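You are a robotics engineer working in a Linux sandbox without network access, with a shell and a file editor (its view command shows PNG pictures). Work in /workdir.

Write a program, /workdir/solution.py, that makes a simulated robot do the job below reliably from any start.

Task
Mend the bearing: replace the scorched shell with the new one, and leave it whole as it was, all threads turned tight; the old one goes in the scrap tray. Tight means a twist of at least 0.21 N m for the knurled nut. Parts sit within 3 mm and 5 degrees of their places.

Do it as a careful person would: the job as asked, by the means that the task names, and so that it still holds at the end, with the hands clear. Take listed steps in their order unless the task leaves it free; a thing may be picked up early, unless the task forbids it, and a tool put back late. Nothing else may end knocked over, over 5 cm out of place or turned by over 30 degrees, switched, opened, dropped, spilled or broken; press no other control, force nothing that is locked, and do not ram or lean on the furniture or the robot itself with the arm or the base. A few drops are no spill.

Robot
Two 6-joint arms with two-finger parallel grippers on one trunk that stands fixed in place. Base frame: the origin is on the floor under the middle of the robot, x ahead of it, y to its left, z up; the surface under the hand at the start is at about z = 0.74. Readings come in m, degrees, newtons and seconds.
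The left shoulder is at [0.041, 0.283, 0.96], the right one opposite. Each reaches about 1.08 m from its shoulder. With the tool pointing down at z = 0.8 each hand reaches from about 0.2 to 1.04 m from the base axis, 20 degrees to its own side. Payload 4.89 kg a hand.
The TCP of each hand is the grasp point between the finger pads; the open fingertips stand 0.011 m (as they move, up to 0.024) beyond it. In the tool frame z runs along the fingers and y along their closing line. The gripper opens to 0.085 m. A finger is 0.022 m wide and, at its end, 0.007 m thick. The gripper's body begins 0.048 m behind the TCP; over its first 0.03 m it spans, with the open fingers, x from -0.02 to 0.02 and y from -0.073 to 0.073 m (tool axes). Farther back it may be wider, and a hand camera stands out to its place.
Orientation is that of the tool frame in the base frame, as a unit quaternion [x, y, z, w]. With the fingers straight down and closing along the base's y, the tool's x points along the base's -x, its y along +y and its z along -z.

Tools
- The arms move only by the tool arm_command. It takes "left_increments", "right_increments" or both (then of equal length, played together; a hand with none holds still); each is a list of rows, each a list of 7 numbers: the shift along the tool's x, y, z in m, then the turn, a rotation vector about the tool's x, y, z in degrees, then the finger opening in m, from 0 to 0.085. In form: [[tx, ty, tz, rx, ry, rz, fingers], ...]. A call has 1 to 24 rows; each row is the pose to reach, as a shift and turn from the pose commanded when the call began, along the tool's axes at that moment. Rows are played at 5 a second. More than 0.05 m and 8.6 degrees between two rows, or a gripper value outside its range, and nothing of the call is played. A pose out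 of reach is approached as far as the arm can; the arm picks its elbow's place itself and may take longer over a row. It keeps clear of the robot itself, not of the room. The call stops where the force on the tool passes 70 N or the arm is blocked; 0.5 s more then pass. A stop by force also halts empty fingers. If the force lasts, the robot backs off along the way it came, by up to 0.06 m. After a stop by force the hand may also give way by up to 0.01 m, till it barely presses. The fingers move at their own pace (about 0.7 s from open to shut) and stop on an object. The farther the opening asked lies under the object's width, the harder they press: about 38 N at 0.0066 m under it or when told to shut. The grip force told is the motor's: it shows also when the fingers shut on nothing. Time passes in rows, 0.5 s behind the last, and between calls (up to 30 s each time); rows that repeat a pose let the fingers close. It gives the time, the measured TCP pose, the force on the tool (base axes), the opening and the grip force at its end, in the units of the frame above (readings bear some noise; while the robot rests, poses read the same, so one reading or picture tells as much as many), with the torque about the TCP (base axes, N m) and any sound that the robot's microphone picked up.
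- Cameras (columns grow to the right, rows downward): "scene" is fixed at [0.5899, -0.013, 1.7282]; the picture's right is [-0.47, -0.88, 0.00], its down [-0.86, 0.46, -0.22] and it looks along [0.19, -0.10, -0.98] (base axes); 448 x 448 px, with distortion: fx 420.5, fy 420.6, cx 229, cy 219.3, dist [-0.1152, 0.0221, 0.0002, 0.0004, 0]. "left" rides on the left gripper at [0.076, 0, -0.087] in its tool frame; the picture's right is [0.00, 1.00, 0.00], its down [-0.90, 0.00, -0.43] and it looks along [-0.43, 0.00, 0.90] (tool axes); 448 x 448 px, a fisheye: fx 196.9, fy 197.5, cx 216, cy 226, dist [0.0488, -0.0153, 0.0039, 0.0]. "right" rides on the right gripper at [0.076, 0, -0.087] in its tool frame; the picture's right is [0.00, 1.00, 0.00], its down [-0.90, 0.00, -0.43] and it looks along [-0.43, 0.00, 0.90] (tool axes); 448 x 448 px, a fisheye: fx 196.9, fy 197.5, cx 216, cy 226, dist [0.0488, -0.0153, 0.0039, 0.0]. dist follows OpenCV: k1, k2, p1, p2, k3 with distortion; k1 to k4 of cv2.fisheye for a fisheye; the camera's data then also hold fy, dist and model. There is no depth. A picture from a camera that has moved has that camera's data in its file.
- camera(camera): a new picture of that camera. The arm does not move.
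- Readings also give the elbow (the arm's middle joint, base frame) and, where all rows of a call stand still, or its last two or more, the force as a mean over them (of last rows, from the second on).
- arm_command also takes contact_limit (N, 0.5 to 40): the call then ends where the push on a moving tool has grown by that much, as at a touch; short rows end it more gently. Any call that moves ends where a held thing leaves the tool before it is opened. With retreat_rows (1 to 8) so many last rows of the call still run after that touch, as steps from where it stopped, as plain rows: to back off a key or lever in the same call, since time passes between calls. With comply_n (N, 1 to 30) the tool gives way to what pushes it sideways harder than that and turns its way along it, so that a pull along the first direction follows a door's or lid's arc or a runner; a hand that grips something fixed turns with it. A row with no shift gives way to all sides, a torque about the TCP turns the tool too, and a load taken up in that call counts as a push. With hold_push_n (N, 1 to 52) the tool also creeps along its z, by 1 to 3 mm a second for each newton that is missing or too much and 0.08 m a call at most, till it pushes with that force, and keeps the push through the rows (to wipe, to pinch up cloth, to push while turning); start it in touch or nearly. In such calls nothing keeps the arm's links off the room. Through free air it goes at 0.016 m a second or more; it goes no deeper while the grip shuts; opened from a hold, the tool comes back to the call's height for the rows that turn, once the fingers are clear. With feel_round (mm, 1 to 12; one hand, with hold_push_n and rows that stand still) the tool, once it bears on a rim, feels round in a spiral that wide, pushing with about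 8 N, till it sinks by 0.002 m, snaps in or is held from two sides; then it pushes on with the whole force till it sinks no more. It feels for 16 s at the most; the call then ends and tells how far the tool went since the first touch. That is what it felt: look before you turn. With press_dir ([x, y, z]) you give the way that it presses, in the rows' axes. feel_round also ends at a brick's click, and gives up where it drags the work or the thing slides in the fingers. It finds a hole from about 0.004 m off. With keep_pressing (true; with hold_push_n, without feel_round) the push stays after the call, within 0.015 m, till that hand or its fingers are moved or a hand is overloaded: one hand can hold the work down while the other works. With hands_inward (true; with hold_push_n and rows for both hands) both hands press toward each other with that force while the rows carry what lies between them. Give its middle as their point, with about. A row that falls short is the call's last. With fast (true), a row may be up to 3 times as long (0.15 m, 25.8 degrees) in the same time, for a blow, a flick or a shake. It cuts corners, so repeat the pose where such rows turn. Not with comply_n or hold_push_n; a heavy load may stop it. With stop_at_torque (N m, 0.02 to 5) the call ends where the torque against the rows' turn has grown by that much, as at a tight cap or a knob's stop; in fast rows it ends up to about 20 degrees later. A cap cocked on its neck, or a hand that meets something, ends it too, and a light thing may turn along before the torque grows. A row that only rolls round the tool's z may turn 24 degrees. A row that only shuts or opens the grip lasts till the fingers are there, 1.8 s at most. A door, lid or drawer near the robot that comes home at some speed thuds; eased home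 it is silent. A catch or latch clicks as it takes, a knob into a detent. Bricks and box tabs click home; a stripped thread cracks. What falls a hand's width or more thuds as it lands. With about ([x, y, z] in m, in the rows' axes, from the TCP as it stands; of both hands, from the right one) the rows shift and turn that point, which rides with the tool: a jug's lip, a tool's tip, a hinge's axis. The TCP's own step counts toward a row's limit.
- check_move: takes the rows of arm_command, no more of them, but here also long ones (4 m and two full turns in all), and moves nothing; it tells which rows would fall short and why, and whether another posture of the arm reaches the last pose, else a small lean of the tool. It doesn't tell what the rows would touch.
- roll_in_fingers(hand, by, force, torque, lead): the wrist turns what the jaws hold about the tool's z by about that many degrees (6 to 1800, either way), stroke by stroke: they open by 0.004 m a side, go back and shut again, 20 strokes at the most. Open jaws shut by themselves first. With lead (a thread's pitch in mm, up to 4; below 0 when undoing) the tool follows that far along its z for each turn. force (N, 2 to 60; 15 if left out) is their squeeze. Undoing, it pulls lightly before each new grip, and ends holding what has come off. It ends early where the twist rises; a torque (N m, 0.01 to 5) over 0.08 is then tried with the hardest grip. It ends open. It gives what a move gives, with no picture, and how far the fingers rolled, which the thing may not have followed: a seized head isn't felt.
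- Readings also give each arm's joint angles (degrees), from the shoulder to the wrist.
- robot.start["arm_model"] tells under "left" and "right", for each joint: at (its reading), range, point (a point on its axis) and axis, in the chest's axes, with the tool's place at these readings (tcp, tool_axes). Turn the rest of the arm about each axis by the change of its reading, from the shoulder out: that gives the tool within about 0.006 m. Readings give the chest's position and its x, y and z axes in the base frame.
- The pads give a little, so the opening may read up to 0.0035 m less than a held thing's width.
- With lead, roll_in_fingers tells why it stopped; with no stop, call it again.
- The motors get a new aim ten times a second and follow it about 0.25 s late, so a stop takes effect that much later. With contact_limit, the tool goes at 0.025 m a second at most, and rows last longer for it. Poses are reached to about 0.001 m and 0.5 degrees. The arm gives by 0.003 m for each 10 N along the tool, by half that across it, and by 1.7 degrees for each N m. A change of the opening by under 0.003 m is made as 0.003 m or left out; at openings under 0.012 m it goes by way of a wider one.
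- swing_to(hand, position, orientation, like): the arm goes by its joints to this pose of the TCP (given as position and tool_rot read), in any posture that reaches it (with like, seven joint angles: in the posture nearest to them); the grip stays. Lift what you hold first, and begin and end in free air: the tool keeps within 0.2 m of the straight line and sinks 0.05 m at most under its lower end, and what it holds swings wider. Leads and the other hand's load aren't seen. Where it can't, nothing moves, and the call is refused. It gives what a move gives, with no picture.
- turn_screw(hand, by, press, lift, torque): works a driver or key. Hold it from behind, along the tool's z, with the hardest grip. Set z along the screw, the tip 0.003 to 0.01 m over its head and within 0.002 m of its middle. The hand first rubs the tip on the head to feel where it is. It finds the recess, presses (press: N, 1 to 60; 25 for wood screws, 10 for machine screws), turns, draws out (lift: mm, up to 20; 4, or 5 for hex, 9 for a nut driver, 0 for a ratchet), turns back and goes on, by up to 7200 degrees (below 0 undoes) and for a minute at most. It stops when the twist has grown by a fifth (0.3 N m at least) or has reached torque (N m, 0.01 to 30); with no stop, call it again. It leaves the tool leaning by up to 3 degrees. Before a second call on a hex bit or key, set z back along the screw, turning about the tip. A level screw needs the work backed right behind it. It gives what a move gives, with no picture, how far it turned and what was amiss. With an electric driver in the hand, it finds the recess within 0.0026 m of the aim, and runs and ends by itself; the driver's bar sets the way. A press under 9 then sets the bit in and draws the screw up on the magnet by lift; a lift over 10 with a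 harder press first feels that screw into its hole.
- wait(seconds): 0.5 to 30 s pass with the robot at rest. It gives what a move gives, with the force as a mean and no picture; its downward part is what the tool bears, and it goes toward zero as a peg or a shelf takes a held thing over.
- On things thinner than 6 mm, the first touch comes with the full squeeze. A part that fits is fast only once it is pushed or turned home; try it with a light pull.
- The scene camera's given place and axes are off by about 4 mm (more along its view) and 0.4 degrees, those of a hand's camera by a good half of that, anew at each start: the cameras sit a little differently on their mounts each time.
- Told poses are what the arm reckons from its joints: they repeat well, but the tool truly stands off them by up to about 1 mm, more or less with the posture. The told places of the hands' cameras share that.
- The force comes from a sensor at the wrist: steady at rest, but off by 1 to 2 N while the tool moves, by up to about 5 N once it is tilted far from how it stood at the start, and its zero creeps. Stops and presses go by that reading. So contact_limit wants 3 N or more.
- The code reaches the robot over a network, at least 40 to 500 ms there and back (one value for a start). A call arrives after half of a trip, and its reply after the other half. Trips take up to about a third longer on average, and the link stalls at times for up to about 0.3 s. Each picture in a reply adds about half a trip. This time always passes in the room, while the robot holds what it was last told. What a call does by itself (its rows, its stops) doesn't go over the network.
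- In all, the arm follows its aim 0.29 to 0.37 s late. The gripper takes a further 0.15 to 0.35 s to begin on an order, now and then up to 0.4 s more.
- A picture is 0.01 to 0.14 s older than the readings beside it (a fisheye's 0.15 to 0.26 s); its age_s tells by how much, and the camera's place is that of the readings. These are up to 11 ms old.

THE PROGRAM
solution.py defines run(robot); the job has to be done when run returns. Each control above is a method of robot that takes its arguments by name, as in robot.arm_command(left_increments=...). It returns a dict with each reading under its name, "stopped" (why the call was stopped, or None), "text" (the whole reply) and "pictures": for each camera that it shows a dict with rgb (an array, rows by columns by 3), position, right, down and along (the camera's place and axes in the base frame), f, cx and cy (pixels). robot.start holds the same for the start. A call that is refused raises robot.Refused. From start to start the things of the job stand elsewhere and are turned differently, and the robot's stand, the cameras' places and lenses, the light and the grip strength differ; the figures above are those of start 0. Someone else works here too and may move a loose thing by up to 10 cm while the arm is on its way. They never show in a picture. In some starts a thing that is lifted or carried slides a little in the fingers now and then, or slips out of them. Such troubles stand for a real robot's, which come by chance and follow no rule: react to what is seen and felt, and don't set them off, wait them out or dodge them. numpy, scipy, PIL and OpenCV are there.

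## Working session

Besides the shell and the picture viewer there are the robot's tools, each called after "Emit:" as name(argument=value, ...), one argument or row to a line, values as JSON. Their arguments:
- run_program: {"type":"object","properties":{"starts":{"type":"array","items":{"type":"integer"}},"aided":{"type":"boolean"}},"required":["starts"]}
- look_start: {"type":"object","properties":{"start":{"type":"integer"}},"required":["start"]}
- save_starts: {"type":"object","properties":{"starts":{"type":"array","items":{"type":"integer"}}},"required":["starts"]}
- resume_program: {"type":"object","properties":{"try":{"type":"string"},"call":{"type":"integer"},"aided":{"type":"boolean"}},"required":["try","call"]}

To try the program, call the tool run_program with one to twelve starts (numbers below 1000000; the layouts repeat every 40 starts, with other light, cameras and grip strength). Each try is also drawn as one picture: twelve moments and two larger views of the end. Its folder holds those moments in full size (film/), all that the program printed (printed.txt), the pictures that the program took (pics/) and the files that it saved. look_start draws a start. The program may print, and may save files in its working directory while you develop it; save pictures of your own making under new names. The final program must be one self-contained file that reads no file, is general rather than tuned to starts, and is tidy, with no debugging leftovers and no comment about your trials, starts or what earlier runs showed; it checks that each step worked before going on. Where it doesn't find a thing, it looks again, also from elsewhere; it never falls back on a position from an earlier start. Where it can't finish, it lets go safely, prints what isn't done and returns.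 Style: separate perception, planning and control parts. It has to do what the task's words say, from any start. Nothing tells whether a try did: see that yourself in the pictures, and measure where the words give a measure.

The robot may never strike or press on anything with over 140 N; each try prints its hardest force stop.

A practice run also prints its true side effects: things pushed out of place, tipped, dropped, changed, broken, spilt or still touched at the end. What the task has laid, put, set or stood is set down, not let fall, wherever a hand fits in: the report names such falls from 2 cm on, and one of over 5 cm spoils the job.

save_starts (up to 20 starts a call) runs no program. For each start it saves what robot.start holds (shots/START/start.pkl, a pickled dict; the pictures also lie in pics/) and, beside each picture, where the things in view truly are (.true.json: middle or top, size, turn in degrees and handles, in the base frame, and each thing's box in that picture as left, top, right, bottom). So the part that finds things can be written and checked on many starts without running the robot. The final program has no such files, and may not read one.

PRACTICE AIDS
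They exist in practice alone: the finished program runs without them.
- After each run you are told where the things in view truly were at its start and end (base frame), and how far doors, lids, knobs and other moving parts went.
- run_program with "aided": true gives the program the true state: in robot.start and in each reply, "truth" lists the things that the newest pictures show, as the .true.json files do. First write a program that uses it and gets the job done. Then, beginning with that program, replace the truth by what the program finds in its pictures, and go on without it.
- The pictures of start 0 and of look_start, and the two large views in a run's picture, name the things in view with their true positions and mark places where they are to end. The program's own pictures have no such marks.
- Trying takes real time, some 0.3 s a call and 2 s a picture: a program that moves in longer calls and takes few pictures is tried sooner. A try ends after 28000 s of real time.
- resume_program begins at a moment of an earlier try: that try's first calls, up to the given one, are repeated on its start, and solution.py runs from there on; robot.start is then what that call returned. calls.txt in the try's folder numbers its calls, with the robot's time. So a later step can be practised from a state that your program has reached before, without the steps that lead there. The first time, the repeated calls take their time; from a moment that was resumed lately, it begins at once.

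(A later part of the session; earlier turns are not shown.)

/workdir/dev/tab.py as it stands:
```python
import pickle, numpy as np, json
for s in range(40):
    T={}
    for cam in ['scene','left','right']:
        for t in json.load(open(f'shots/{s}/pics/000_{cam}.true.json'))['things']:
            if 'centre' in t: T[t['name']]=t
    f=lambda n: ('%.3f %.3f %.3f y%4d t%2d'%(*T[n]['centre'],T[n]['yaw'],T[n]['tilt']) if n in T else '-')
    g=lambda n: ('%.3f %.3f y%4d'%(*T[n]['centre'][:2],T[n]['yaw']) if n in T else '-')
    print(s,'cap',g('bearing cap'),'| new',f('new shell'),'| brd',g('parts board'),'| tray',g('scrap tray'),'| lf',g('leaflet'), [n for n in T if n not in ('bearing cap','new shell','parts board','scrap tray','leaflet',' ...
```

```bash
cd /workdir; cat dev/xlib.py dev/e4.py; python dev/tab.py; python -c "
import pickle; print(pickle.load(open('dev/dims2.pkl','rb')))"
```

```text
import numpy as np, pickle, time
from scipy.spatial.transform import Rotation as Rot
D=Rot.from_quat([0,1,0,0])
Z=lambda a:Rot.from_euler('z',a,degrees=True)
class X:
    def __init__(s,robot,h='right'):
        s.r=robot; s.h=h; s.st=dict(robot.start); s.w=0.085; s.log=[]
    def pose(s):
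        return np.array(s.st[s.h+'_position']), Rot.from_quat(s.st[s.h+'_tool_rot'])
    def up(s,r,tag=''):
        s.st.update(r); h=s.h
        extra={k:v for k,v in r.items() if not (k.startswith('left_') or k.startswith('right_') or k.startswith('chest') or k in('text','truth','pictures','time','stopped') or 'joints allow' in k)}
        print(tag,r.get('time'),r.get(h+'_position'),r.get(h+'_tool_rot'),'F',r.get(h+'_wrist_force'),'M',r.get(h+'_moment'),'w',r.get(h+'_width'),r.get(h+'_grip_force'),r['stopped'],extra)
        return r
    def go(s,p,R=None,w=None,step=0.04,hold=1,**kw):
        p0,R0=s.pose()
        if R is None: R=R0
        if w is not None: s.w=w
        d=R0.inv().apply(np.array(p)-p0); rv=np.degrees((R0.inv()*R).as_rotvec())
        n=min(int(max(np.linalg.norm(d)/step,np.linalg.norm(rv)/8))+1,24-hold)
        rows=[list(d*(i+1)/n)+list(rv*(i+1)/n)+[s.w] for i in range(n)]
        rows+=[rows[-1]]*hold
        return s.up(s.r.arm_command(**{s.h+'_increments':rows},**kw),'go')
    def rel(s,d,**kw):
        return s.go(s.pose()[0]+np.array(d),**kw)
    def grip(s,w):
        s.w=w
        return s.up(s.r.arm_command(**{s.h+'_increments':[[0]*6+[w]]*2}),'grip')
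    def wait(s,t=0.5): return s.up(s.r.wait(seconds=t),'wait')
    def pic(s,tag='',cam=None):
        r=s.r.camera(camera=cam or s.h); 
        s.log.append(dict(tag=tag,pic=r['pictures'][cam or s.h],truth=r.get('truth'),st={k:v for k,v in s.st.items() if k not in('pictures','truth')}))
        pickle.dump(s.log,open('log.pkl','wb'))
        return r
    def truth(s,r,name=None):
        t=r['truth']; 
        if isinstance(t,dict): t=t.get('things',t)
        for x in t:
            if name is None or x['name']==name: print('   T',{k:v for k,v in x.items() if k!='box'})
    def roll(s,**kw):
        return s.up(s.r.roll_in_fingers(hand=s.h,**kw),'roll')
    def j6(s): return s.st[s.h+'_joint angles'][6]
    def spin(s,deg,w,dz=0.0,step=24,**kw):
        n=int(np.ceil(abs(deg)/step)); rows=[]
        if w!=s.w: rows=[[0]*6+[w]]
        s.w=w
        rows+=[[0,0,dz*(i+1)/n,0,0,deg*(i+1)/n,w] for i in range(n)]
        return s.up(s.r.arm_command(**{s.h+'_increments':rows},**kw),'spin j6=%.0f'%s.j6())
def run(robot):
    x=X(robot); x.w=0.06
    x.wait()
    # positioning error with dead reckoning
    x.go([0.80,-0.03,0.90],D,hold=3); x.wait()
    rng=np.random.default_rng(0)
    p0,R0=x.pose(); R0=D; pc=p0.copy(); 
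    for i,s in enumerate([0.03,0.03,0.03,0.01,0.01,0.003,0.003,0.001,0.001,0.0005,0.0005,0.0005,0.03,0.0005,0.0005]):
        tgt=p0+rng.uniform(-1,1,3)*s if s>0.005 else pc+rng.uniform(-1,1,3)*s
        d=R0.inv().apply(tgt-pc); n=int(np.linalg.norm(d)/0.02)+1
        r=robot.arm_command(right_increments=[list(d*(k+1)/n)+[0,0,0,0.06] for k in range(n)]); x.st.update(r)
        e=lambda: (np.round((x.pose()[0]-tgt)*1000,1), np.round(np.degrees((x.pose()[1]*D.inv()).as_rotvec()),2))
        a=e(); x.st.update(robot.wait(seconds=0.5)); print('step',np.round((tgt-pc)*1000,1),a,e()); pc=tgt
    B=np.array([0.8113,-0.0105,0.786])
    x.go(B+[0,0,0.09],Z(90)*D,w=0.03); x.go(B+[0,0,0.032+0.0236],step=0.004,contact_limit=6); x.pic('at cap')
    x.grip(0.0); r=x.pic('cap gripped'); x.truth(r,'bearing cap')
    x.rel([0,0,0.055],step=0.01); r=x.pic('cap up'); x.truth(r,'bearing cap'); x.truth(r,'scorched shell')
    x.go([0.70,-0.22,0.897],D); r=x.pic('cap over'); x.truth(r,'bearing cap')
    x.go([0.70,-0.22,0.805],D); x.go([0.70,-0.22,0.78],D,contact_limit=6,step=0.002); x.grip(0.03)
    x.rel([0,0,0.1]); r=x.pic('cap table'); x.truth(r,'bearing cap')
    x.go(B+[0,0,0.09],Z(90)*D,w=0.058); x.pic('old')
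    x.go(B+[0,0,0.0195+0.0217],step=0.004,contact_limit=6); x.pic('at old'); x.grip(0.035); r=x.pic('old gripped'); x.truth(r,'scorched shell')
    x.rel([0,0,0.06],step=0.01); r=x.pic('old up'); x.truth(r,'scorched shell')
    x.go([0.70,0.07,0.88],D); r=x.pic('old over'); x.go([0.70,0.07,0.79],D); x.go([0.70,0.07,0.77],D,contact_limit=5,step=0.002); x.grip(0.06)
    x.rel([0,0,0.06]); r=x.pic('old table'); x.truth(r,'scorched shell')
    x.go([0.72,0.05,0.89],D); x.go(B+[0,0,0.085],D); x.pic('bare')
    x.go(B+[0,0,0.08],Z(90)*D); x.pic('bare')
    x.go(B+[0,0,0.085],D); x.go([0.76,-0.01,0.83],Rot.from_euler('y',-35,degrees=True)*D,w=0.085); x.pic('bare side')
    x.go([0.78,-0.01,0.9],D)
0 cap 0.810 -0.010 y -90 | new 0.797 -0.262 0.764 y 131 t20 | brd 0.839 -0.217 y-117 | tray 0.780 0.175 y -90 | lf - [] 
1 cap 0.810 -0.010 y -90 | new 0.894 -0.104 0.754 y-149 t 0 | brd 0.770 -0.175 y -90 | tray 0.780 0.175 y -90 | lf - [] 
2 cap 0.610 0.010 y   0 | new 0.565 -0.052 0.754 y -92 t 0 | brd - | tray - | lf 0.617 0.235 y  14 [] 
3 cap 0.810 0.090 y -90 | new 0.859 0.015 0.761 y -58 t17 | brd 0.770 -0.075 y -90 | tray 0.780 0.275 y -90 | lf - [] 
4 cap 0.810 -0.010 y -90 | new 0.686 -0.218 0.754 y-121 t 0 | brd 0.701 -0.126 y -66 | tray 0.780 0.175 y -90 | lf - [] 
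5 cap 0.810 -0.010 y -90 | new 0.755 -0.170 0.768 y-107 t 0 | brd 0.782 -0.204 y-116 | tray - | lf - [] 
6 cap 0.810 -0.010 y -90 | new 0.743 0.056 0.754 y -94 t 0 | brd 0.770 -0.175 y -90 | tray 0.780 0.175 y -90 | lf - [] 
7 cap 0.810 -0.010 y -90 | new 0.870 -0.085 0.760 y -35 t15 | brd 0.770 -0.175 y -90 | tray 0.780 0.175 y -90 | lf - [] 
8 cap 0.810 -0.010 y -90 | new 0.706 -0.116 0.762 y   7 t24 | brd 0.694 -0.180 y -83 | tray 0.780 0.175 y -90 | lf - [] 
9 cap 0.810 -0.010 y -90 | new 0.712 -0.219 0.766 y-129 t23 | brd 0.685 -0.169 y -87 | tray 0.780 0.175 y -90 | lf - [] 
10 cap 0.810 -0.010 y -90 | new 0.865 -0.194 0.754 y 179 t 0 | brd - | tray 0.780 0.175 y -90 | lf - [] 
11 cap 0.810 -0.010 y -90 | new 0.785 -0.172 0.762 y-130 t20 | brd 0.714 -0.178 y -64 | tray 0.780 0.175 y -90 | lf - [] 
12 cap 0.810 -0.010 y -90 | new 0.711 -0.012 0.754 y 176 t 0 | brd 0.770 -0.175 y -90 | tray 0.780 0.175 y -90 | lf - [] 
13 cap 0.810 -0.010 y -90 | new 0.737 -0.059 0.754 y -36 t 0 | brd 0.770 -0.175 y -90 | tray 0.780 0.175 y -90 | lf - [] 
14 cap 0.810 -0.010 y -90 | new 0.783 -0.121 0.754 y-121 t 0 | brd 0.723 -0.189 y -82 | tray 0.780 0.175 y -90 | lf - [] 
15 cap 0.810 -0.010 y -90 | new 0.848 -0.116 0.768 y-108 t 0 | brd 0.886 -0.127 y -81 | tray 0.780 0.175 y -90 | lf - [] 
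16 cap 0.810 -0.010 y -90 | new 0.686 -0.210 0.761 y 130 t20 | brd 0.704 -0.136 y-119 | tray 0.780 0.175 y -90 | lf - [] 
17 cap 0.810 -0.010 y -90 | new 0.744 0.070 0.754 y -94 t 0 | brd 0.770 -0.175 y -90 | tray 0.780 0.175 y -90 | lf - [] 
18 cap 0.810 -0.010 y -90 | new 0.780 -0.217 0.762 y  11 t18 | brd - | tray 0.780 0.175 y -90 | lf - [] 
19 cap 0.810 -0.010 y -90 | new 0.853 -0.216 0.754 y -20 t 0 | brd 0.770 -0.175 y -90 | tray 0.780 0.175 y -90 | lf - [] 
20 cap 0.810 -0.010 y -90 | new 0.788 -0.295 0.754 y -62 t 0 | brd 0.752 -0.206 y-105 | tray 0.780 0.175 y -90 | lf - [] 
21 cap 0.810 -0.010 y -90 | new 0.657 -0.096 0.762 y -77 t20 | brd 0.699 -0.057 y-127 | tray 0.780 0.175 y -90 | lf - [] 
22 cap 0.810 -0.010 y -90 | new 0.745 -0.071 0.754 y 127 t 0 | brd 0.770 -0.175 y -90 | tray 0.780 0.175 y -90 | lf - [] 
23 cap 0.810 -0.010 y -90 | new 0.710 -0.004 0.754 y  88 t 0 | brd 0.770 -0.175 y -90 | tray 0.780 0.175 y -90 | lf - [] 
24 cap 0.810 -0.010 y -90 | new 0.804 -0.108 0.768 y -91 t 3 | brd 0.814 -0.153 y -56 | tray 0.780 0.175 y -90 | lf - [] 
25 cap 0.810 0.040 y -90 | new 0.669 -0.149 0.761 y 180 t18 | brd 0.740 -0.124 y -71 | tray 0.780 0.225 y -90 | lf - [] 
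26 cap 0.810 -0.010 y -90 | new 0.754 -0.252 0.761 y 107 t17 | brd 0.754 -0.172 y-103 | tray 0.780 0.175 y -90 | lf - [] 
27 cap 0.810 0.090 y -90 | new 0.725 0.006 0.754 y-117 t 0 | brd 0.770 -0.075 y -90 | tray 0.780 0.275 y -90 | lf - [] 
28 cap 0.580 -0.071 y -45 | new 0.634 0.016 0.754 y -12 t 0 | brd 0.668 -0.216 y -45 | tray 0.428 0.039 y -45 | lf 0.816 0.189 y -42 [] 
29 cap 0.810 0.040 y -90 | new 0.665 -0.155 0.754 y -16 t 0 | brd 0.702 -0.070 y -75 | tray 0.780 0.225 y -90 | lf - [] 
30 cap 0.810 0.090 y -90 | new 0.927 -0.147 0.762 y -19 t20 | brd 0.876 -0.092 y -96 | tray 0.780 0.275 y -90 | lf - [] 
31 cap 0.810 -0.010 y -90 | new 0.737 -0.091 0.762 y  95 t20 | brd 0.722 -0.135 y-108 | tray - | lf - [] 
32 cap 0.810 -0.010 y -90 | new 0.715 0.037 0.754 y-123 t 0 | brd 0.770 -0.175 y -90 | tray 0.780 0.175 y -90 | lf - [] 
33 cap 0.810 -0.010 y -90 | new 0.766 -0.254 0.754 y 179 t 0 | brd 0.770 -0.175 y -90 | tray 0.780 0.175 y -90 | lf - [] 
34 cap 0.810 -0.010 y -90 | new 0.689 -0.223 0.754 y -95 t 0 | brd 0.770 -0.175 y -90 | tray 0.780 0.175 y -90 | lf - [] 
35 cap 0.810 -0.010 y -90 | new 0.860 -0.122 0.754 y  -8 t 0 | brd 0.770 -0.175 y -90 | tray 0.780 0.175 y -90 | lf - [] 
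36 cap 0.810 0.040 y -90 | new 0.864 -0.056 0.754 y 177 t 0 | brd 0.770 -0.125 y -90 | tray 0.780 0.225 y -90 | lf - [] 
37 cap 0.810 -0.010 y -90 | new 0.690 -0.062 0.754 y-166 t 0 | brd 0.770 -0.175 y -90 | tray 0.780 0.175 y -90 | lf - [] 
38 cap 0.810 0.040 y -90 | new 0.829 -0.191 0.762 y 171 t25 | brd - | tray 0.780 0.225 y -90 | lf - [] 
39 cap 0.810 -0.010 y -90 | new 0.693 -0.117 0.768 y -23 t 0 | brd 0.709 -0.160 y -88 | tray 0.780 0.175 y -90 | lf - [] 
({'plate_x': np.float64(80.08173062806424), 'plate_y': np.float64(29.95736457132211), 'plate_r': np.float64(8.53040019291058), 'plate_top': np.float64(-33.99988966502267), 'table': -46, 'house_x': np.float64(55.680014259102734), 'house_y': np.float64(17.87960995294211), 'house_top': np.float64(-0.01178327106513911), 'bolt_x': np.float64(68.73471633108709), 'bolt_r': np.float64(8.43880190775866), 'bolt_h': np.float64(4.003853587942877), 'shaft_r': np.float64(18.003291587708592), 'shaft_y': np.float64(60.64613962311367), 'stud_r': np.float64(3.649374900612898), 'pilot_r': np.float64(2.929754652106356), 'stud_top': np.float64(38.14336013746247), 'pilot_top': np.float64(40.277796933884105), 'fl_x': np.float64(24.789511760344254), 'fl_top': np.float64(28.539308149872834), 'fl_ch': np.float64(6.769705235601581), 'fl_in': np.float64(18.864172752732767), 'fl_out': np.float64(22.258487391787785), 'bore': np.float64(15.221762912028101), 'body_x': np.float64(20.032315852586336), 'body_top': np.float64(20.83065506366833), 'body_ch': np.float64(7.94244414492744), 'cap_x': np.float64(28.778782855686806), 'cap_y': np.float64(17.36524528516496), 'cap_top': np.float64(29.739826533912716), 'wing_r': np.float64(13.806256689655758), 'wing_top': 30, 'hole_r': np.float64(4.793920719353001), 'pk_x': np.float64(20.615436919706397), 'pk_top':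 np.float64(21.588917758093174), 'pk_ch': np.float64(8.465318391202826), 'nip_r': np.float64(5.7614602516240465), 'nip_top': 45, 'jr': np.float64(15.177147007068443), 'sh_in': np.float64(24.47065228949693), 'nut_r': np.float64(13.728424887620914), 'hub_r': np.float64(8.712970985965518), 'hub_top': np.float64(5.017983015042488), 'nut_top': 17, 'nut_bore': np.float64(4.692804067522814), 'sx': 42}, array([[ 9.99991481e-01,  3.83059493e-03, -1.53750179e-03,
         9.92215430e-04],
       [-3.82771101e-03,  9.99990918e-01,  1.87430058e-03,
         9.32291606e-04],
       [ 1.54466752e-03, -1.86839950e-03,  9.99997062e-01,
        -1.98549843e-03],
       [ 0.00000000e+00,  0.00000000e+00,  0.00000000e+00,
         1.00000000e+00]]))
```

```bash
cd /workdir; python - <<'E'
import cv2,numpy as np,glob
fs=[f'shots/{s}/pics/000_scene.png' for s in (0,2,5,28,26,30,31,12)]
ims=[cv2.imread(f) for f in fs]
cv2.imwrite('view/a.png',np.vstack([np.hstack(ims[:4]),np.hstack(ims[4:])]))
E
cat shots/0/pics/000_scene.true.json; echo; cat shots/0/pics/000_scene.json; ls runs/007_start0 runs/007_start0/pics | head -40; cat runs/007_start0/printed.txt | tail -40
```

```text
{"time_s": 0.0, "things": [{"name": "new shell", "centre": [0.797, -0.262, 0.764], "size": [0.05, 0.045, 0.029], "yaw": 131.0, "tilt": 20, "foot_top_z": [0.74, 0.788], "box": [264, 171, 291, 199]}, {"name": "bearing cap", "centre": [0.81, -0.01, 0.808], "size": [0.112, 0.035, 0.045], "yaw": -90.0, "tilt": 0, "foot_top_z": [0.786, 0.831], "box": [158, 211, 203, 241]}, {"name": "knurled nut", "centre": [0.81, 0.032, 0.824], "size": [0.028, 0.028, 0.017], "yaw": -90.0, "tilt": 0, "foot_top_z": [0.816, 0.833], "box": [156, 225, 169, 238]}, {"name": "knurled nut", "centre": [0.81, -0.052, 0.824], "size": [0.028, 0.028, 0.017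], "yaw": -90.0, "tilt": 0, "foot_top_z": [0.816, 0.833], "box": [189, 207, 202, 221]}, {"name": "scorched shell", "centre": [0.81, -0.01, 0.8], "size": [0.05, 0.045, 0.029], "yaw": -90.0, "tilt": 0, "foot_top_z": [0.786, 0.815], "box": [166, 211, 195, 240]}, {"name": "scrap tray", "top": [0.78, 0.175, 0.744], "size": [0.124, 0.114], "yaw": -90.0}, {"name": "parts board", "centre": [0.839, -0.217, 0.747], "size": [0.09, 0.09, 0.014], "yaw": -117.0, "tilt": 0, "foot_top_z": [0.74, 0.754], "box": [234, 162, 272, 199]}, {"name": "scrap tray", "centre": [0.78, 0.175, 0.756], "size": [0.13, 0.12, 0.032], "yaw": -90.0, "tilt": 0, "foot_top_z": [0.74, 0.772], "box": [82, 242, 154, 312]}]}
{"position": [0.5899, -0.013, 1.7282], "right": [-0.4719, -0.8816, 0.0], "down": [-0.8604, 0.4606, -0.218], "along": [0.1922, -0.1029, -0.976], "f": 420.5, "cx": 229.0, "cy": 219.3, "fy": 420.6, "dist": [-0.1152, 0.0221, 0.0002, 0.0004, 0], "model": "radial", "age_s": 0.077}runs/007_start0:
calls.txt
film
film.png
log.pkl
pics
printed.txt
solution.py

runs/007_start0/pics:
103_right.json
103_right.png
143_right.json
143_right.png
145_right.json
145_right.png
147_right.json
147_right.png
149_right.json
149_right.png
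155_right.json
155_right.png
157_right.json
157_right.png
160_right.json
160_right.png
162_right.json
162_right.png
164_right.json
164_right.png
166_right.json
166_right.png
172_right.json
172_right.png
175_right.json
175_right.png
177_right.json
177_right.png
181_right.json
181_right.png
step [-0.8  0.3  0.3] (array([ 0.9,  0.8, -0.2]), array([-0.23, -0.23,  0.11])) (array([ 0.9,  0.8, -0.2]), array([-0.23, -0.23,  0.11]))
step [ 0.2 -0.2  1. ] (array([ 0.4,  0.8, -0.2]), array([-0.23, -0.23,  0.11])) (array([ 0.3,  0.8, -0.3]), array([-0.23, -0.23,  0.11]))
step [0.5 0.2 0.2] (array([-0.2,  0.6, -0.5]), array([-0.23, -0.23,  0.11])) (array([-0.2,  0.6, -0.5]), array([-0.23, -0.23,  0.11]))
step [ 0.2 -0.1 -0.4] (array([-0.3,  0.7, -0.1]), array([-0.23, -0.23,  0.11])) (array([-0.3,  0.7,  0. ]), array([-0.23, -0.23,  0.11]))
step [ 0.2  0.  -0.2] (array([-0.6,  0.7,  0.2]), array([-0.23, -0.23,  0.11])) (array([-0.6,  0.7,  0.1]), array([-0.23, -0.23,  0.11]))
step [-5.2 30.8 23.1] (array([ 0. ,  0.6, -0. ]), array([-0.34, -0.23,  0.11])) (array([-0.1,  0.8,  0.1]), array([-0.23, -0.23,  0.11]))
step [-0.1  0.1 -0.2] (array([0.1, 0.8, 0.2]), array([-0.23, -0.23,  0.11])) (array([0.1, 0.8, 0.2]), array([-0.23, -0.23,  0.11]))
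step [ 0.1 -0.2 -0.1] (array([0.1, 0.9, 0.3]), array([-0.23, -0.23,  0.11])) (array([-0. ,  0.9,  0.3]), array([-0.23, -0.23,  0.11]))
go 225.8 [0.8116, -0.0105, 0.8754] [-0.707, 0.708, 0.0, -0.001] F [-0.5, 0.0, 0.5] M [0.01, -0.04, 0.02] w 0.0297 0.1 None {}
go 228.6 [0.8108, -0.0114, 0.8414] [-0.706, 0.708, 0.001, -0.001] F [-0.3, 0.1, 0.6] M [0.0, -0.02, 0.01] w 0.0297 0.0 None {}
grip 230.8 [0.8106, -0.0113, 0.8415] [-0.706, 0.708, 0.001, -0.001] F [-0.9, 0.1, 0.9] M [0.0, 0.04, 0.05] w 0.0129 37.7 None {}
   T {'name': 'bearing cap', 'centre': [0.81, -0.01, 0.808], 'size': [0.112, 0.035, 0.045], 'yaw': -90.0, 'tilt': 0, 'foot_top_z': [0.786, 0.831]}
go 233.2 [0.8108, -0.0107, 0.8965] [-0.706, 0.708, 0.001, -0.001] F [-0.2, 0.0, -5.3] M [0.01, 0.0, -0.01] w 0.0129 38.1 None {}
   T {'name': 'bearing cap', 'centre': [0.811, -0.009, 0.863], 'size': [0.112, 0.035, 0.045], 'yaw': -90.0, 'tilt': 0, 'foot_top_z': [0.841, 0.886]}
   T {'name': 'scorched shell', 'centre': [0.81, -0.01, 0.8], 'size': [0.05, 0.045, 0.029], 'yaw': -90.0, 'tilt': 0, 'foot_top_z': [0.786, 0.815]}
go 237.0 [0.7002, -0.2201, 0.897] [-0.002, 1.0, 0.0, 0.0] F [-0.1, 0.1, -5.2] M [0.01, 0.02, 0.01] w 0.0129 38.3 None {}
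   T {'name': 'bearing cap', 'centre': [0.701, -0.22, 0.864], 'size': [0.112, 0.035, 0.045], 'yaw': -180.0, 'tilt': 0, 'foot_top_z': [0.841, 0.887]}
go 238.9 [0.7006, -0.2198, 0.8051] [0.002, 1.0, 0.0, 0.001] F [0.0, 0.3, -4.6] M [-0.03, 0.04, 0.02] w 0.0129 37.7 None {}
go 241.2 [0.7003, -0.2199, 0.7956] [0.002, 1.0, 0.0, 0.001] F [-0.8, -0.1, -3.3] M [0.03, -0.01, 0.03] w 0.0129 37.4 stopped in row 8 (right hand): the force on the tool changed by as much as was asked; the commanded pose now lies on the row's line, as far along as the tool got {'stopped in row 8 (right hand)': "the force on the tool changed by as much as was asked; the commanded pose now lies on the row's line, as far along as the tool got"}
grip 242.8 [0.7005, -0.2199, 0.7958] [0.002, 1.0, 0.0, 0.0] F [0.2, -0.2, 0.7] M [0.03, 0.05, 0.01] w 0.03 0.0 None {}
go 244.4 [0.7001, -0.2198, 0.896] [0.002, 1.0, 0.0, 0.001] F [-0.4, 0.2, 0.3] M [-0.02, -0.02, 0.0] w 0.03 0.0 None {}
   T {'name': 'bearing cap', 'centre': [0.702, -0.22, 0.762], 'size': [0.112, 0.035, 0.045], 'yaw': 180.0, 'tilt': 0, 'foot_top_z': [0.74, 0.785]}
go 248.2 [0.8097, -0.0107, 0.8753] [0.71, -0.705, -0.002, 0.0] F [-0.2, 0.1, 0.4] M [-0.02, -0.02, 0.01] w 0.0581 0.1 None {}
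go 252.1 [0.8124, -0.0108, 0.8274] [0.709, -0.705, -0.003, -0.001] F [-0.3, 0.1, 0.8] M [-0.04, -0.04, 0.01] w 0.0581 0.0 None {}
grip 254.4 [0.811, -0.0106, 0.8274] [0.708, -0.706, -0.002, 0.003] F [-3.9, -0.9, 0.9] M [-0.02, 0.07, -0.01] w 0.0449 35.2 None {}
   T {'name': 'scorched shell', 'centre': [0.811, -0.009, 0.801], 'size': [0.05, 0.045, 0.029], 'yaw': -90.0, 'tilt': 0, 'foot_top_z': [0.786, 0.815]}
go 256.9 [0.8122, -0.0104, 0.8872] [0.709, -0.705, 0.0, 0.0] F [-0.1, 0.1, -1.6] M [-0.02, 0.01, 0.01] w 0.0449 34.9 None {}
   T {'name': 'scorched shell', 'centre': [0.812, -0.009, 0.86], 'size': [0.05, 0.045, 0.029], 'yaw': -90.0, 'tilt': 1, 'foot_top_z': [0.846, 0.875]}
go 260.6 [0.7008, 0.0702, 0.8806] [-0.001, 1.0, 0.002, -0.001] F [-0.1, 0.0, -1.6] M [0.0, 0.0, 0.02] w 0.0449 34.8 None {}
go 262.5 [0.699, 0.0692, 0.7893] [0.003, 1.0, -0.002, 0.001] F [0.2, 0.2, -1.4] M [-0.03, 0.03, 0.02] w 0.0449 34.7 None {}
go 264.6 [0.6998, 0.0699, 0.7814] [0.003, 1.0, -0.002, 0.001] F [-0.4, 0.0, -0.8] M [0.0, 0.02, 0.0] w 0.0449 34.4 stopped in row 7 (right hand): the force on the tool changed by as much as was asked; the commanded pose now lies on the row's line, as far along as the tool got {'stopped in row 7 (right hand)': "the force on the tool changed by as much as was asked; the commanded pose now lies on the row's line, as far along as the tool got"}
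grip 266.2 [0.6999, 0.0699, 0.7816] [-0.002, 1.0, -0.002, 0.001] F [-0.3, 0.0, 0.0] M [-0.01, -0.01, 0.01] w 0.0604 0.0 None {}
go 267.6 [0.6995, 0.0698, 0.8411] [-0.002, 1.0, -0.002, 0.001] F [-0.3, 0.5, 0.1] M [-0.07, -0.03, 0.0] w 0.0604 0.1 None {}
   T {'name': 'scorched shell', 'centre': [0.701, 0.07, 0.755], 'size': [0.05, 0.045, 0.029], 'yaw': -180.0, 'tilt': 0, 'foot_top_z': [0.74, 0.769]}
go 269.3 [0.7203, 0.0495, 0.8903] [0.002, 1.0, 0.001, -0.002] F [0.0, 0.8, -0.2] M [-0.1, 0.02, 0.0] w 0.0604 0.0 None {}
go 270.9 [0.8114, -0.0107, 0.8705] [0.002, 1.0, 0.0, -0.001] F [-0.3, 0.6, 0.7] M [-0.09, -0.01, -0.01] w 0.0604 0.0 None {}
go 274.6 [0.8115, -0.0101, 0.866] [0.709, -0.705, -0.001, 0.0] F [-0.7, 0.0, 0.3] M [0.0, -0.09, 0.02] w 0.0604 0.0 None {}
go 278.3 [0.8114, -0.0101, 0.872] [0.0, 1.0, -0.001, 0.001] F [-0.2, 0.0, 0.0] M [0.0, 0.0, 0.0] w 0.0604 0.1 None {}
go 280.3 [0.7591, -0.0102, 0.8296] [0.002, 0.953, 0.0, 0.302] F [-0.3, -0.3, 0.1] M [0.05, 0.03, 0.02] w 0.0851 0.0 None {}
go 282.6 [0.7802, -0.0105, 0.8997] [-0.002, 1.0, 0.002, 0.001] F [-0.2, -0.2, 0.1] M [0.03, 0.0, 0.0] w 0.0851 0.1 None {}
```

View /workdir/view/a.png

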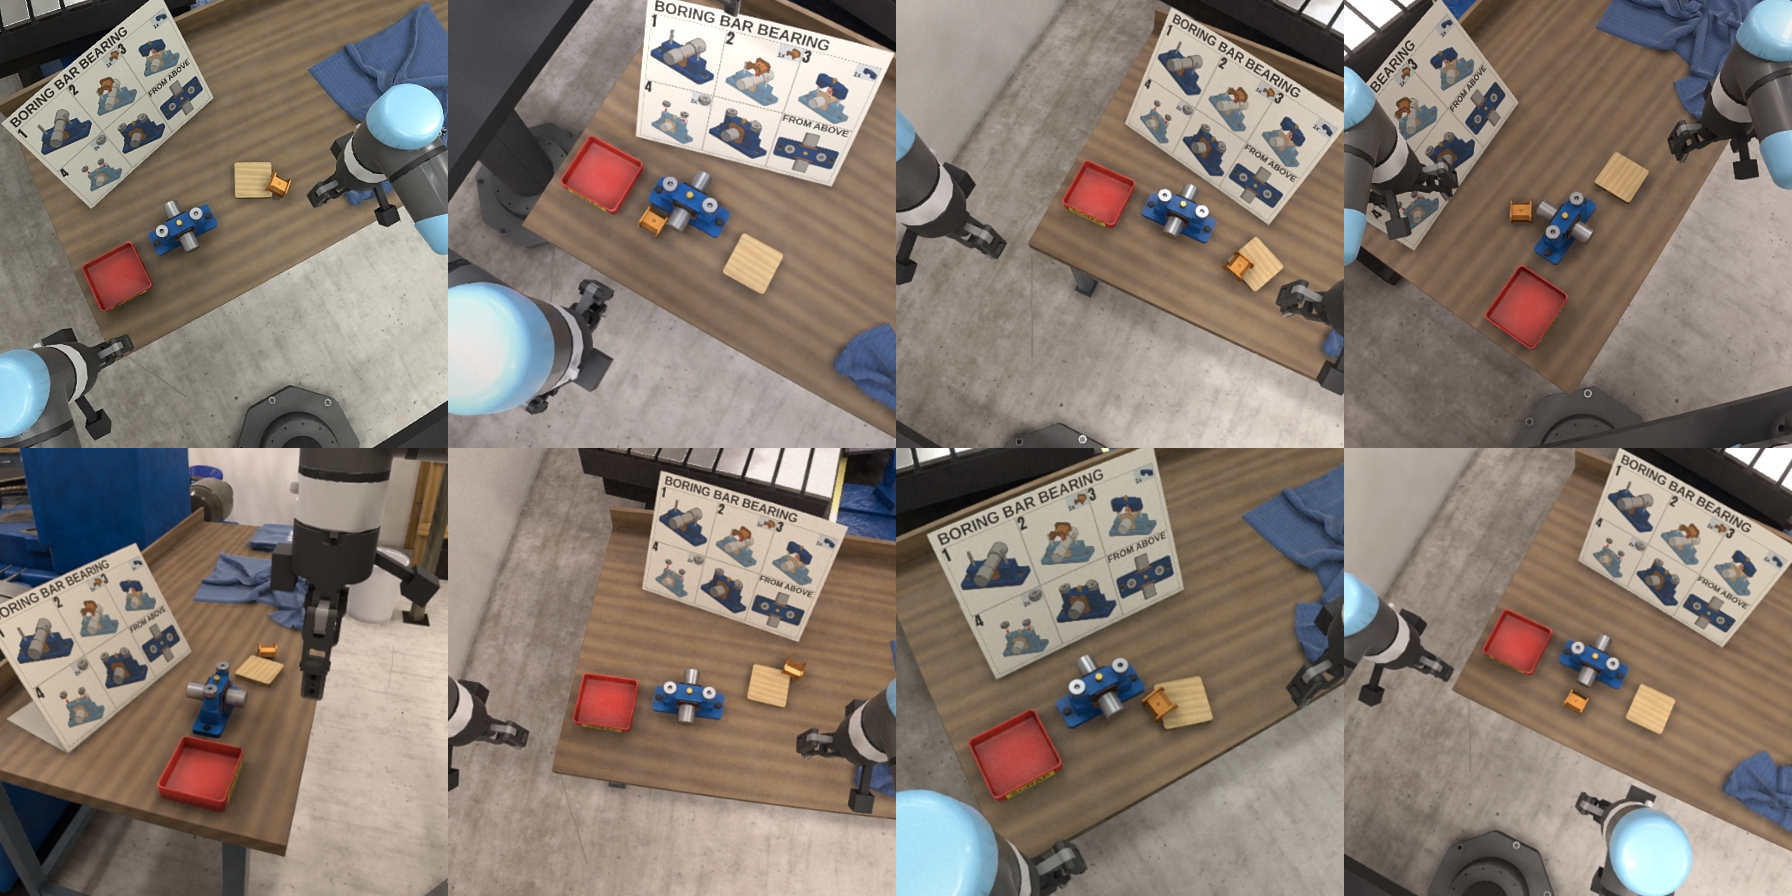

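```bash
cd /workdir; tail -5 runs/007_start0/calls.txt; python - <<'E'
import pickle,numpy as np
for s in (0,2,28,26,30):
    st=pickle.load(open(f'shots/{s}/start.pkl','rb'))
    print(s,st['chest position'],st['chest axes'],st['left_position'],st['right_position'],st['left_joint angles'],st['right_joint angles'])
st=pickle.load(open('shots/0/start.pkl','rb'))
import pprint; pprint.pprint(st['arm_model'],width=200); print(st.keys())
E
grep -n "spin\|pull\|rel" runs/005_start0/solution.py | head -30; sed -n 1,60p runs/005_start0/printed.txt | cut -c1-200
```

```text
145 274.8 s camera
146 278.3 s arm_command
147 280.3 s arm_command
148 280.5 s camera
149 282.6 s arm_command
0 [-0.0002, 0.0001, 0.96] [[1.0, 0.0004, 0.0], [-0.0004, 1.0, 0.0], [0.0, 0.0, 1.0]] [0.6182, 0.2078, 1.0495] [0.6814, -0.2894, 1.0333] [7.9, 13.4, 0.0, 88.6, 102.1, 90.0, 7.9] [-0.3, 19.0, 0.0, 83.8, 102.7, 90.0, -0.3]
2 [0.0001, -0.0, 0.9599] [[1.0, -0.0004, 0.0], [0.0004, 1.0, 0.0], [0.0, 0.0, 1.0]] [0.5633, 0.251, 1.1027] [0.6219, -0.2896, 1.1095] [3.9, 3.2, 0.0, 92.6, 95.8, 90.0, 3.9] [-0.3, 9.5, 0.0, 84.5, 94.1, 90.0, -0.3]
28 [-0.0001, -0.0001, 0.9601] [[1.0, 0.0, 0.0], [0.0, 1.0, 0.0], [0.0, 0.0, 1.0]] [0.5841, 0.1587, 1.0362] [0.5728, -0.3076, 1.0362] [13.3, 12.2, 0.0, 92.1, 104.4, 90.0, 13.2] [-2.4, 4.1, 0.0, 101.6, 105.7, 90.0, -2.4]
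26 [0.0, -0.0001, 0.96] [[1.0, 0.0004, 0.0], [-0.0004, 1.0, 0.0], [0.0, 0.0, 1.0]] [0.6032, 0.281, 1.0915] [0.6635, -0.356, 1.0537] [0.5, 7.5, 0.0, 89.5, 97.1, 90.0, 0.6] [-6.7, 14.6, 0.0, 86.5, 101.2, 90.2, -6.7]
30 [-0.0, 0.0, 0.96] [[1.0, 0.0004, 0.0], [-0.0004, 1.0, 0.0], [0.0, 0.0, 1.0]] [0.6156, 0.3911, 1.0256] [0.6669, -0.1572, 1.0203] [-10.9, 8.8, 0.0, 97.8, 106.6, 90.0, -10.8] [11.7, 23.0, 0.0, 80.1, 103.0, 90.0, 11.6]
{'left': {'at': [7.86, 13.42, 0.0, 88.63, 102.07, 90.01, 7.88],
          'axis': [[0.0, 0.0, -1.0], [0.1368, 0.9906, 0.0], [0.0, 0.0, 0.0], [0.1368, 0.9906, 0.0], [-0.1368, -0.9906, 0.0], [0.9906, -0.1368, 0.0004], [-0.0005, -0.0001, 1.0]],
          'point': [[0.06, 0.42, 0.0], [0.0411, 0.2833, 0.0], [0.0411, 0.2833, 0.0], [0.1567, 0.3996, 0.4134], [0.5365, 0.3471, 0.3316], [0.5191, 0.2213, 0.3316], [0.6182, 0.2076, 0.2317]],
          'range': [[-170.0, 170.0], [-95.0, 112.0], [0.0, 0.0], [2.0, 164.0], [-66.0, 273.0], [-170.0, 170.0], [-175.0, 175.0]],
          'slides': [False, False, False, False, False, False, False],
          'tcp': [0.6183, 0.2077, 0.0896],
          'tool_axes': [[-1.0, -0.0004, -0.0005], [-0.0004, 1.0, 0.0001], [0.0005, 0.0001, -1.0]]},
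 'right': {'at': [-0.31, 18.99, 0.0, 83.77, 102.75, 90.04, -0.28],
           'axis': [[0.0, 0.0, 1.0], [0.0054, 1.0, 0.0], [0.0, 0.0, 0.0], [0.0054, 1.0, 0.0], [-0.0054, -1.0, 0.0], [-1.0, 0.0054, 0.0002], [-0.0002, -0.0008, -1.0]],
           'point': [[0.06, -0.42, 0.0], [0.0607, -0.282, 0.0], [0.0607, -0.282, 0.0], [0.1984, -0.4137, 0.4019], [0.5807, -0.4158, 0.3153], [0.5813, -0.2888, 0.3153], [0.6813, -0.2894, 0.2153]],
           'range': [[-170.0, 170.0], [-95.0, 112.0], [0.0, 0.0], [2.0, 164.0], [-66.0, 273.0], [-170.0, 170.0], [-175.0, 175.0]],
           'slides': [False, False, False, False, False, False, False],
           'tcp': [0.6813, -0.2895, 0.0732],
           'tool_axes': [[-1.0, 0.0006, 0.0002], [0.0006, 1.0, -0.0008], [-0.0002, -0.0008, -1.0]]}}
dict_keys(['stopped', 'text', 'time', 'left_position', 'left_tool_rot', 'left_wrist_force', 'left_moment', 'left_width', 'left_grip_force', 'left_joint angles', 'left_elbow', 'right_position', 'right_tool_rot', 'right_wrist_force', 'right_moment', 'right_width', 'right_grip_force', 'right_joint angles', 'right_elbow', 'chest position', 'chest axes', 'pictures', 'arm_model'])
24:    def rel(s,d,**kw):
43:    def spin(s,deg,w,dz=0.0,step=24,**kw):
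48:        return s.up(s.r.arm_command(**{s.h+'_increments':rows},**kw),'spin j6=%.0f'%s.j6())
55:        j=x.j6(); x.spin(20,0.04); sg=np.sign(x.j6()-j); print('sign',sg)
56:        x.spin(165-sg*x.j6(),0.038)
59:                x.spin(-10,0.02,step=2); x.spin(-320,0.02,dz=-0.00125*330/360)
60:            else: x.spin(-330,0.024,dz=-0.00125*330/360)
64:                r=x.rel([0,0,0.008],contact_limit=4,step=0.001,hold=0)
67:            x.spin(330,0.036)
68:        x.rel([0,0,0.02]); r=x.pic('off'); x.truth(r,'knurled nut')
69:        x.spin(165,x.w); x.go([0.81,ny,0.88],D); x.pic('off2')
72:        x.rel([0,0,0.04]); x.pic('nut above');x.rel([0,0,0.08])
77:    x.rel([0,0,0.06],step=0.005,contact_limit=20); r=x.pic('cap up'); x.truth(r)
go 2.5 [0.8097, -0.0521, 0.8996] [0.0, 1.0, 0.0, 0.0] F [-0.4, 0.3, 0.2] M [-0.05, -0.04, 0.01] w 0.0399 0.0 None {}
go 4.2 [0.8101, -0.0522, 0.8469] [0.0, 1.0, 0.0, 0.0] F [-0.4, -0.1, 0.6] M [0.01, -0.02, 0.02] w 0.0399 0.0 None {}
go 5.4 [0.8101, -0.0522, 0.8472] [0.0, 1.0, 0.0, 0.0] F [-0.5, -0.1, 0.4] M [0.03, -0.03, 0.03] w 0.0399 0.0 None {}
spin j6=17 6.4 [0.8101, -0.0522, 0.8471] [0.175, 0.985, 0.0, 0.0] F [-0.3, 0.1, 0.4] M [-0.01, -0.03, 0.01] w 0.0399 0.1 None {}
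sign 1.0
spin j6=37 8.6 [0.8101, -0.0522, 0.8471] [0.962, 0.274, -0.001, 0.0] F [-0.5, 0.3, 0.3] M [-0.04, -0.05, 0.02] w 0.0399 0.0 None {}
spin j6=165 11.2 [0.81, -0.052, 0.8472] [0.934, 0.358, -0.001, 0.0] F [-0.7, 0.1, 0.4] M [-0.02, -0.06, 0.0] w 0.0281 36.5 None {}
spin j6=155 14.9 [0.8103, -0.052, 0.8485] [1.0, 0.017, -0.001, 0.0] F [-0.2, -0.1, 0.9] M [0.04, -0.05, -0.03] w 0.0281 37.3 None {}
spin j6=-165 19.1 [0.8102, -0.052, 0.8485] [0.962, 0.275, -0.001, 0.0] F [0.0, 0.3, 0.4] M [-0.05, -0.01, 0.02] w 0.036 0.0 None {}
spin j6=165 23.5 [0.81, -0.0519, 0.8498] [1.0, 0.017, -0.001, -0.001] F [0.1, 0.0, 0.3] M [-0.01, 0.0, -0.02] w 0.0281 18.5 None {}
spin j6=-165 27.7 [0.81, -0.052, 0.8499] [0.961, 0.276, -0.002, 0.0] F [-0.4, -0.2, 0.2] M [0.03, -0.02, 0.01] w 0.0363 0.1 None {}
spin j6=165 32.0 [0.8101, -0.0517, 0.851] [1.0, 0.017, -0.001, -0.001] F [-0.5, 0.0, 1.6] M [-0.05, -0.03, -0.01] w 0.0281 18.6 None {}
spin j6=-165 36.2 [0.8099, -0.0518, 0.8502] [0.961, 0.276, -0.001, -0.001] F [-0.5, 0.2, 0.4] M [-0.05, -0.06, 0.01] w 0.0363 0.1 None {}
spin j6=165 40.4 [0.8102, -0.0521, 0.8515] [1.0, 0.019, -0.001, -0.001] F [-0.6, -0.1, 0.2] M [0.01, -0.08, -0.01] w 0.0281 17.8 None {}
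spin j6=-165 44.6 [0.8103, -0.0521, 0.8518] [0.961, 0.276, -0.001, -0.001] F [-0.4, 0.2, -0.1] M [-0.02, -0.04, 0.0] w 0.0363 0.2 None {}
spin j6=165 48.9 [0.8104, -0.052, 0.8531] [1.0, 0.018, -0.001, -0.001] F [-0.4, 0.5, 0.3] M [-0.07, -0.06, -0.02] w 0.0281 18.0 None {}
spin j6=-165 53.1 [0.8105, -0.0519, 0.8526] [0.961, 0.276, -0.001, -0.001] F [-0.5, -0.2, 0.1] M [0.02, -0.05, 0.02] w 0.0363 0.1 None {}
spin j6=165 57.5 [0.81, -0.0519, 0.8538] [1.0, 0.018, 0.0, 0.0] F [-0.4, 0.1, 0.6] M [0.02, -0.06, -0.04] w 0.0281 18.0 None {}
   T {'name': 'knurled nut', 'centre': [0.81, 0.032, 0.824], 'size': [0.028, 0.028, 0.017], 'yaw': -90.0, 'tilt': 0, 'foot_top_z': [0.816, 0.833]}
   T {'name': 'knurled nut', 'centre': [0.81, -0.052, 0.831], 'size': [0.028, 0.028, 0.017], 'yaw': 89.0, 'tilt': 0, 'foot_top_z': [0.823, 0.84]}
go 59.3 [0.81, -0.0519, 0.8538] [1.0, 0.018, 0.0, 0.001] F [-0.9, -0.3, -0.5] M [0.05, -0.05, 0.01] w 0.0281 17.8 stopped in row 4 (right hand): the force on the tool changed by as much as was asked; 
go 60.5 [0.81, -0.0519, 0.8538] [1.0, 0.018, 0.0, 0.001] F [-0.4, -0.4, -0.1] M [0.07, -0.03, 0.01] w 0.0281 18.0 None {}
spin j6=-165 64.5 [0.8104, -0.0521, 0.8539] [0.961, 0.275, -0.001, 0.001] F [-0.4, -0.6, 0.1] M [0.07, -0.04, 0.01] w 0.0363 0.1 None {}
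spin j6=165 68.9 [0.8103, -0.052, 0.8548] [1.0, 0.018, -0.002, 0.002] F [-0.4, 0.2, 0.1] M [-0.02, -0.06, 0.0] w 0.0281 17.8 None {}
   T {'name': 'knurled nut', 'centre': [0.81, 0.032, 0.824], 'size': [0.028, 0.028, 0.017], 'yaw': -90.0, 'tilt': 0, 'foot_top_z': [0.816, 0.833]}
   T {'name': 'knurled nut', 'centre': [0.81, -0.052, 0.832], 'size': [0.028, 0.028, 0.017], 'yaw': 59.0, 'tilt': 0, 'foot_top_z': [0.823, 0.841]}
go 71.9 [0.8099, -0.0523, 0.8627] [1.0, 0.018, -0.002, 0.002] F [-0.2, 0.4, -1.1] M [-0.06, -0.01, 0.0] w 0.0281 18.2 None {}
go 73.1 [0.8098, -0.0522, 0.883] [1.0, 0.018, -0.002, 0.002] F [-0.2, -0.1, -0.7] M [0.03, -0.01, -0.01] w 0.0281 18.2 None {}
   T {'name': 'knurled nut', 'centre': [0.81, 0.032, 0.824], 'size': [0.028, 0.028, 0.017], 'yaw': -90.0, 'tilt': 0, 'foot_top_z': [0.816, 0.833]}
   T {'name': 'knurled nut', 'centre': [0.809, -0.052, 0.86], 'size': [0.028, 0.028, 0.017], 'yaw': 59.0, 'tilt': 0, 'foot_top_z': [0.852, 0.869]}
spin j6=-165 75.6 [0.81, -0.0523, 0.8827] [-0.149, 0.989, -0.002, -0.001] F [-0.4, 0.1, -0.4] M [-0.02, -0.03, 0.0] w 0.0281 17.6 None {}
go 77.1 [0.8102, -0.0519, 0.8803] [-0.001, 1.0, 0.001, 0.001] F [-0.6, 0.2, -0.4] M [-0.01, -0.07, 0.01] w 0.0281 18.4 None {}
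go 79.1 [0.6994, -0.0794, 0.8797] [-0.001, 1.0, 0.001, 0.001] F [-0.2, 0.0, -0.4] M [0.01, -0.02, 0.01] w 0.0281 17.7 None {}
go 80.7 [0.7, -0.0799, 0.7804] [0.003, 1.0, 0.0, -0.002] F [-0.1, 0.3, -0.2] M [-0.03, 0.0, 0.02] w 0.0281 18.1 None {}
go 82.9 [0.7002, -0.0797, 0.7714] [0.003, 1.0, 0.0, -0.002] F [-0.7, -0.2, 0.7] M [0.02, -0.05, 0.03] w 0.0281 17.9 stopped in row 7 (right hand): the force on the tool changed by as much as was asked
grip 84.5 [0.7002, -0.0797, 0.7714] [0.003, 1.0, 0.0, -0.002] F [-0.5, 0.1, 0.4] M [-0.02, -0.04, 0.02] w 0.0452 0.0 None {}
   T {'name': 'knurled nut', 'centre': [0.81, 0.032, 0.824], 'size': [0.028, 0.028, 0.017], 'yaw': -90.0, 'tilt': 0, 'foot_top_z': [0.816, 0.833]}
   T {'name': 'knurled nut', 'centre': [0.7, -0.08, 0.748], 'size': [0.028, 0.028, 0.017], 'yaw': -123.0, 'tilt': 0, 'foot_top_z': [0.74, 0.757]}
go 86.1 [0.6998, -0.0801, 0.8113] [-0.002, 1.0, 0.001, 0.0] F [-0.3, 0.2, 0.1] M [-0.02, -0.04, 0.01] w 0.0452 0.1 None {}
go 87.8 [0.6998, -0.08, 0.8918] [-0.002, 1.0, 0.001, 0.0] F [-0.1, 0.2, 0.2] M [-0.05, 0.0, 0.0] w 0.0452 0.0 None {}
go 89.6 [0.81, 0.032, 0.899] [0.002, 1.0, -0.002, -0.003] F [-0.5, -0.3, 0.4] M [0.06, -0.05, 0.01] w 0.0403 0.1 None {}
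go 91.2 [0.8105, 0.0314, 0.8468] [-0.001, 1.0, 0.0, 0.004] F [-0.5, 0.1, 0.9] M [-0.02, -0.05, 0.03] w 0.0403 0.0 None {}
go 92.4 [0.8099, 0.032, 0.8472] [0.003, 1.0, 0.003, -0.001] F [0.0, 0.3, 0.4] M [-0.05, 0.02, 0.01] w 0.0403 0.0 None {}
spin j6=23 93.6 [0.8098, 0.032, 0.847] [0.175, 0.985, 0.003, 0.0] F [-0.3, 0.1, 0.5] M [-0.01, -0.02, 0.02] w 0.0403 0.1 None {}
sign 1.0
spin j6=42 95.8 [0.8098, 0.032, 0.8473] [0.948, 0.317, 0.0, -0.001] F [-0.4, 0.2, 0.0] M [-0.01, -0.03, 0.0] w 0.0373 0.0 None {}
spin j6=165 98.2 [0.81, 0.0318, 0.8477] [0.916, 0.401, 0.0, -0.001] F [-0.5, -0.1, 0.6] M [0.0, -0.06, -0.01] w 0.0277 36.3 None {}
spin j6=155 101.8 [0.8098, 0.0322, 0.8491] [0.998, 0.062, 0.0, -0.001] F [-0.1, -0.2, 0.3] M [0.02, 0.01, -0.02] w 0.0277 37.5 None {}
spin j6=-165 106.0 [0.8097, 0.0322, 0.849] [0.948, 0.318, 0.0, 0.0] F [-0.6, -0.2, 0.5] M [0.04, -0.08, 0.01] w 0.037 0.1 None {}
spin j6=165 110.2 [0.81, 0.0321, 0.8502] [0.998, 0.063, -0.002, 0.0] F [-0.1, 0.2, 0.8] M [0.0, 0.01, -0.02] w 0.0277 17.7 None {}
spin j6=-165 114.6 [0.8099, 0.0322, 0.8499] [0.947, 0.32, 0.0, -0.002] F [-0.1, 0.3, 0.2] M [-0.03, 0.01, -0.01] w 0.036 0.0 None {}
spin j6=165 118.8 [0.8099, 0.0319, 0.8509] [0.998, 0.064, -0.001, 0.0] F [-0.4, -0.1, 0.4] M [0.05, -0.03, -0.01] w 0.0277 18.2 None {}
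spin j6=-165 122.8 [0.8099, 0.0318, 0.8509] [0.948, 0.317, 0.001, 0.0] F [0.1, 0.0, 0.3] M [0.02, 0.01, 0.02] w 0.036 0.0 None {}
spin j6=165 127.1 [0.81, 0.0321, 0.8522] [0.998, 0.061, 0.001, -0.001] F [-0.3, -0.4, 0.3] M [0.04, 0.0, -0.02] w 0.0277 17.5 None {}
spin j6=-165 131.3 [0.81, 0.0321, 0.8517] [0.948, 0.319, 0.002, 0.0] F [-0.7, 0.1, 0.2] M [0.0, -0.08, -0.01] w 0.036 0.0 None {}
spin j6=165 135.5 [0.8102, 0.0321, 0.8527] [0.998, 0.062, -0.001, 0.0] F [-0.4, 0.6, 0.2] M [0.02, -0.03, -0.03] w 0.0267 12.7 None {}
spin j6=-165 139.8 [0.8099, 0.0321, 0.8528] [0.948, 0.318, 0.0, 0.0] F [-0.5, 0.1, 0.4] M [0.01, -0.04, 0.0] w 0.037 0.1 None {}
spin j6=165 143.9 [0.8103, 0.0318, 0.8542] [0.998, 0.061, 0.0, -0.001] F [-0.4, -0.6, 0.7] M [0.04, -0.03, -0.02] w 0.0267 14.9 None {}
   T {'name': 'knurled nut', 'centre': [0.81, 0.032, 0.831], 'size': [0.028, 0.028, 0.017], 'yaw': 82.0, 'tilt': 0, 'foot_top_z': [0.823, 0.84]}
   T {'name': 'knurled nut', 'centre': [0.7, -0.08, 0.748], 'size': [0.028, 0.028, 0.017], 'yaw': -123.0, 'tilt': 0, 'foot_top_z': [0.74, 0.757]}
```

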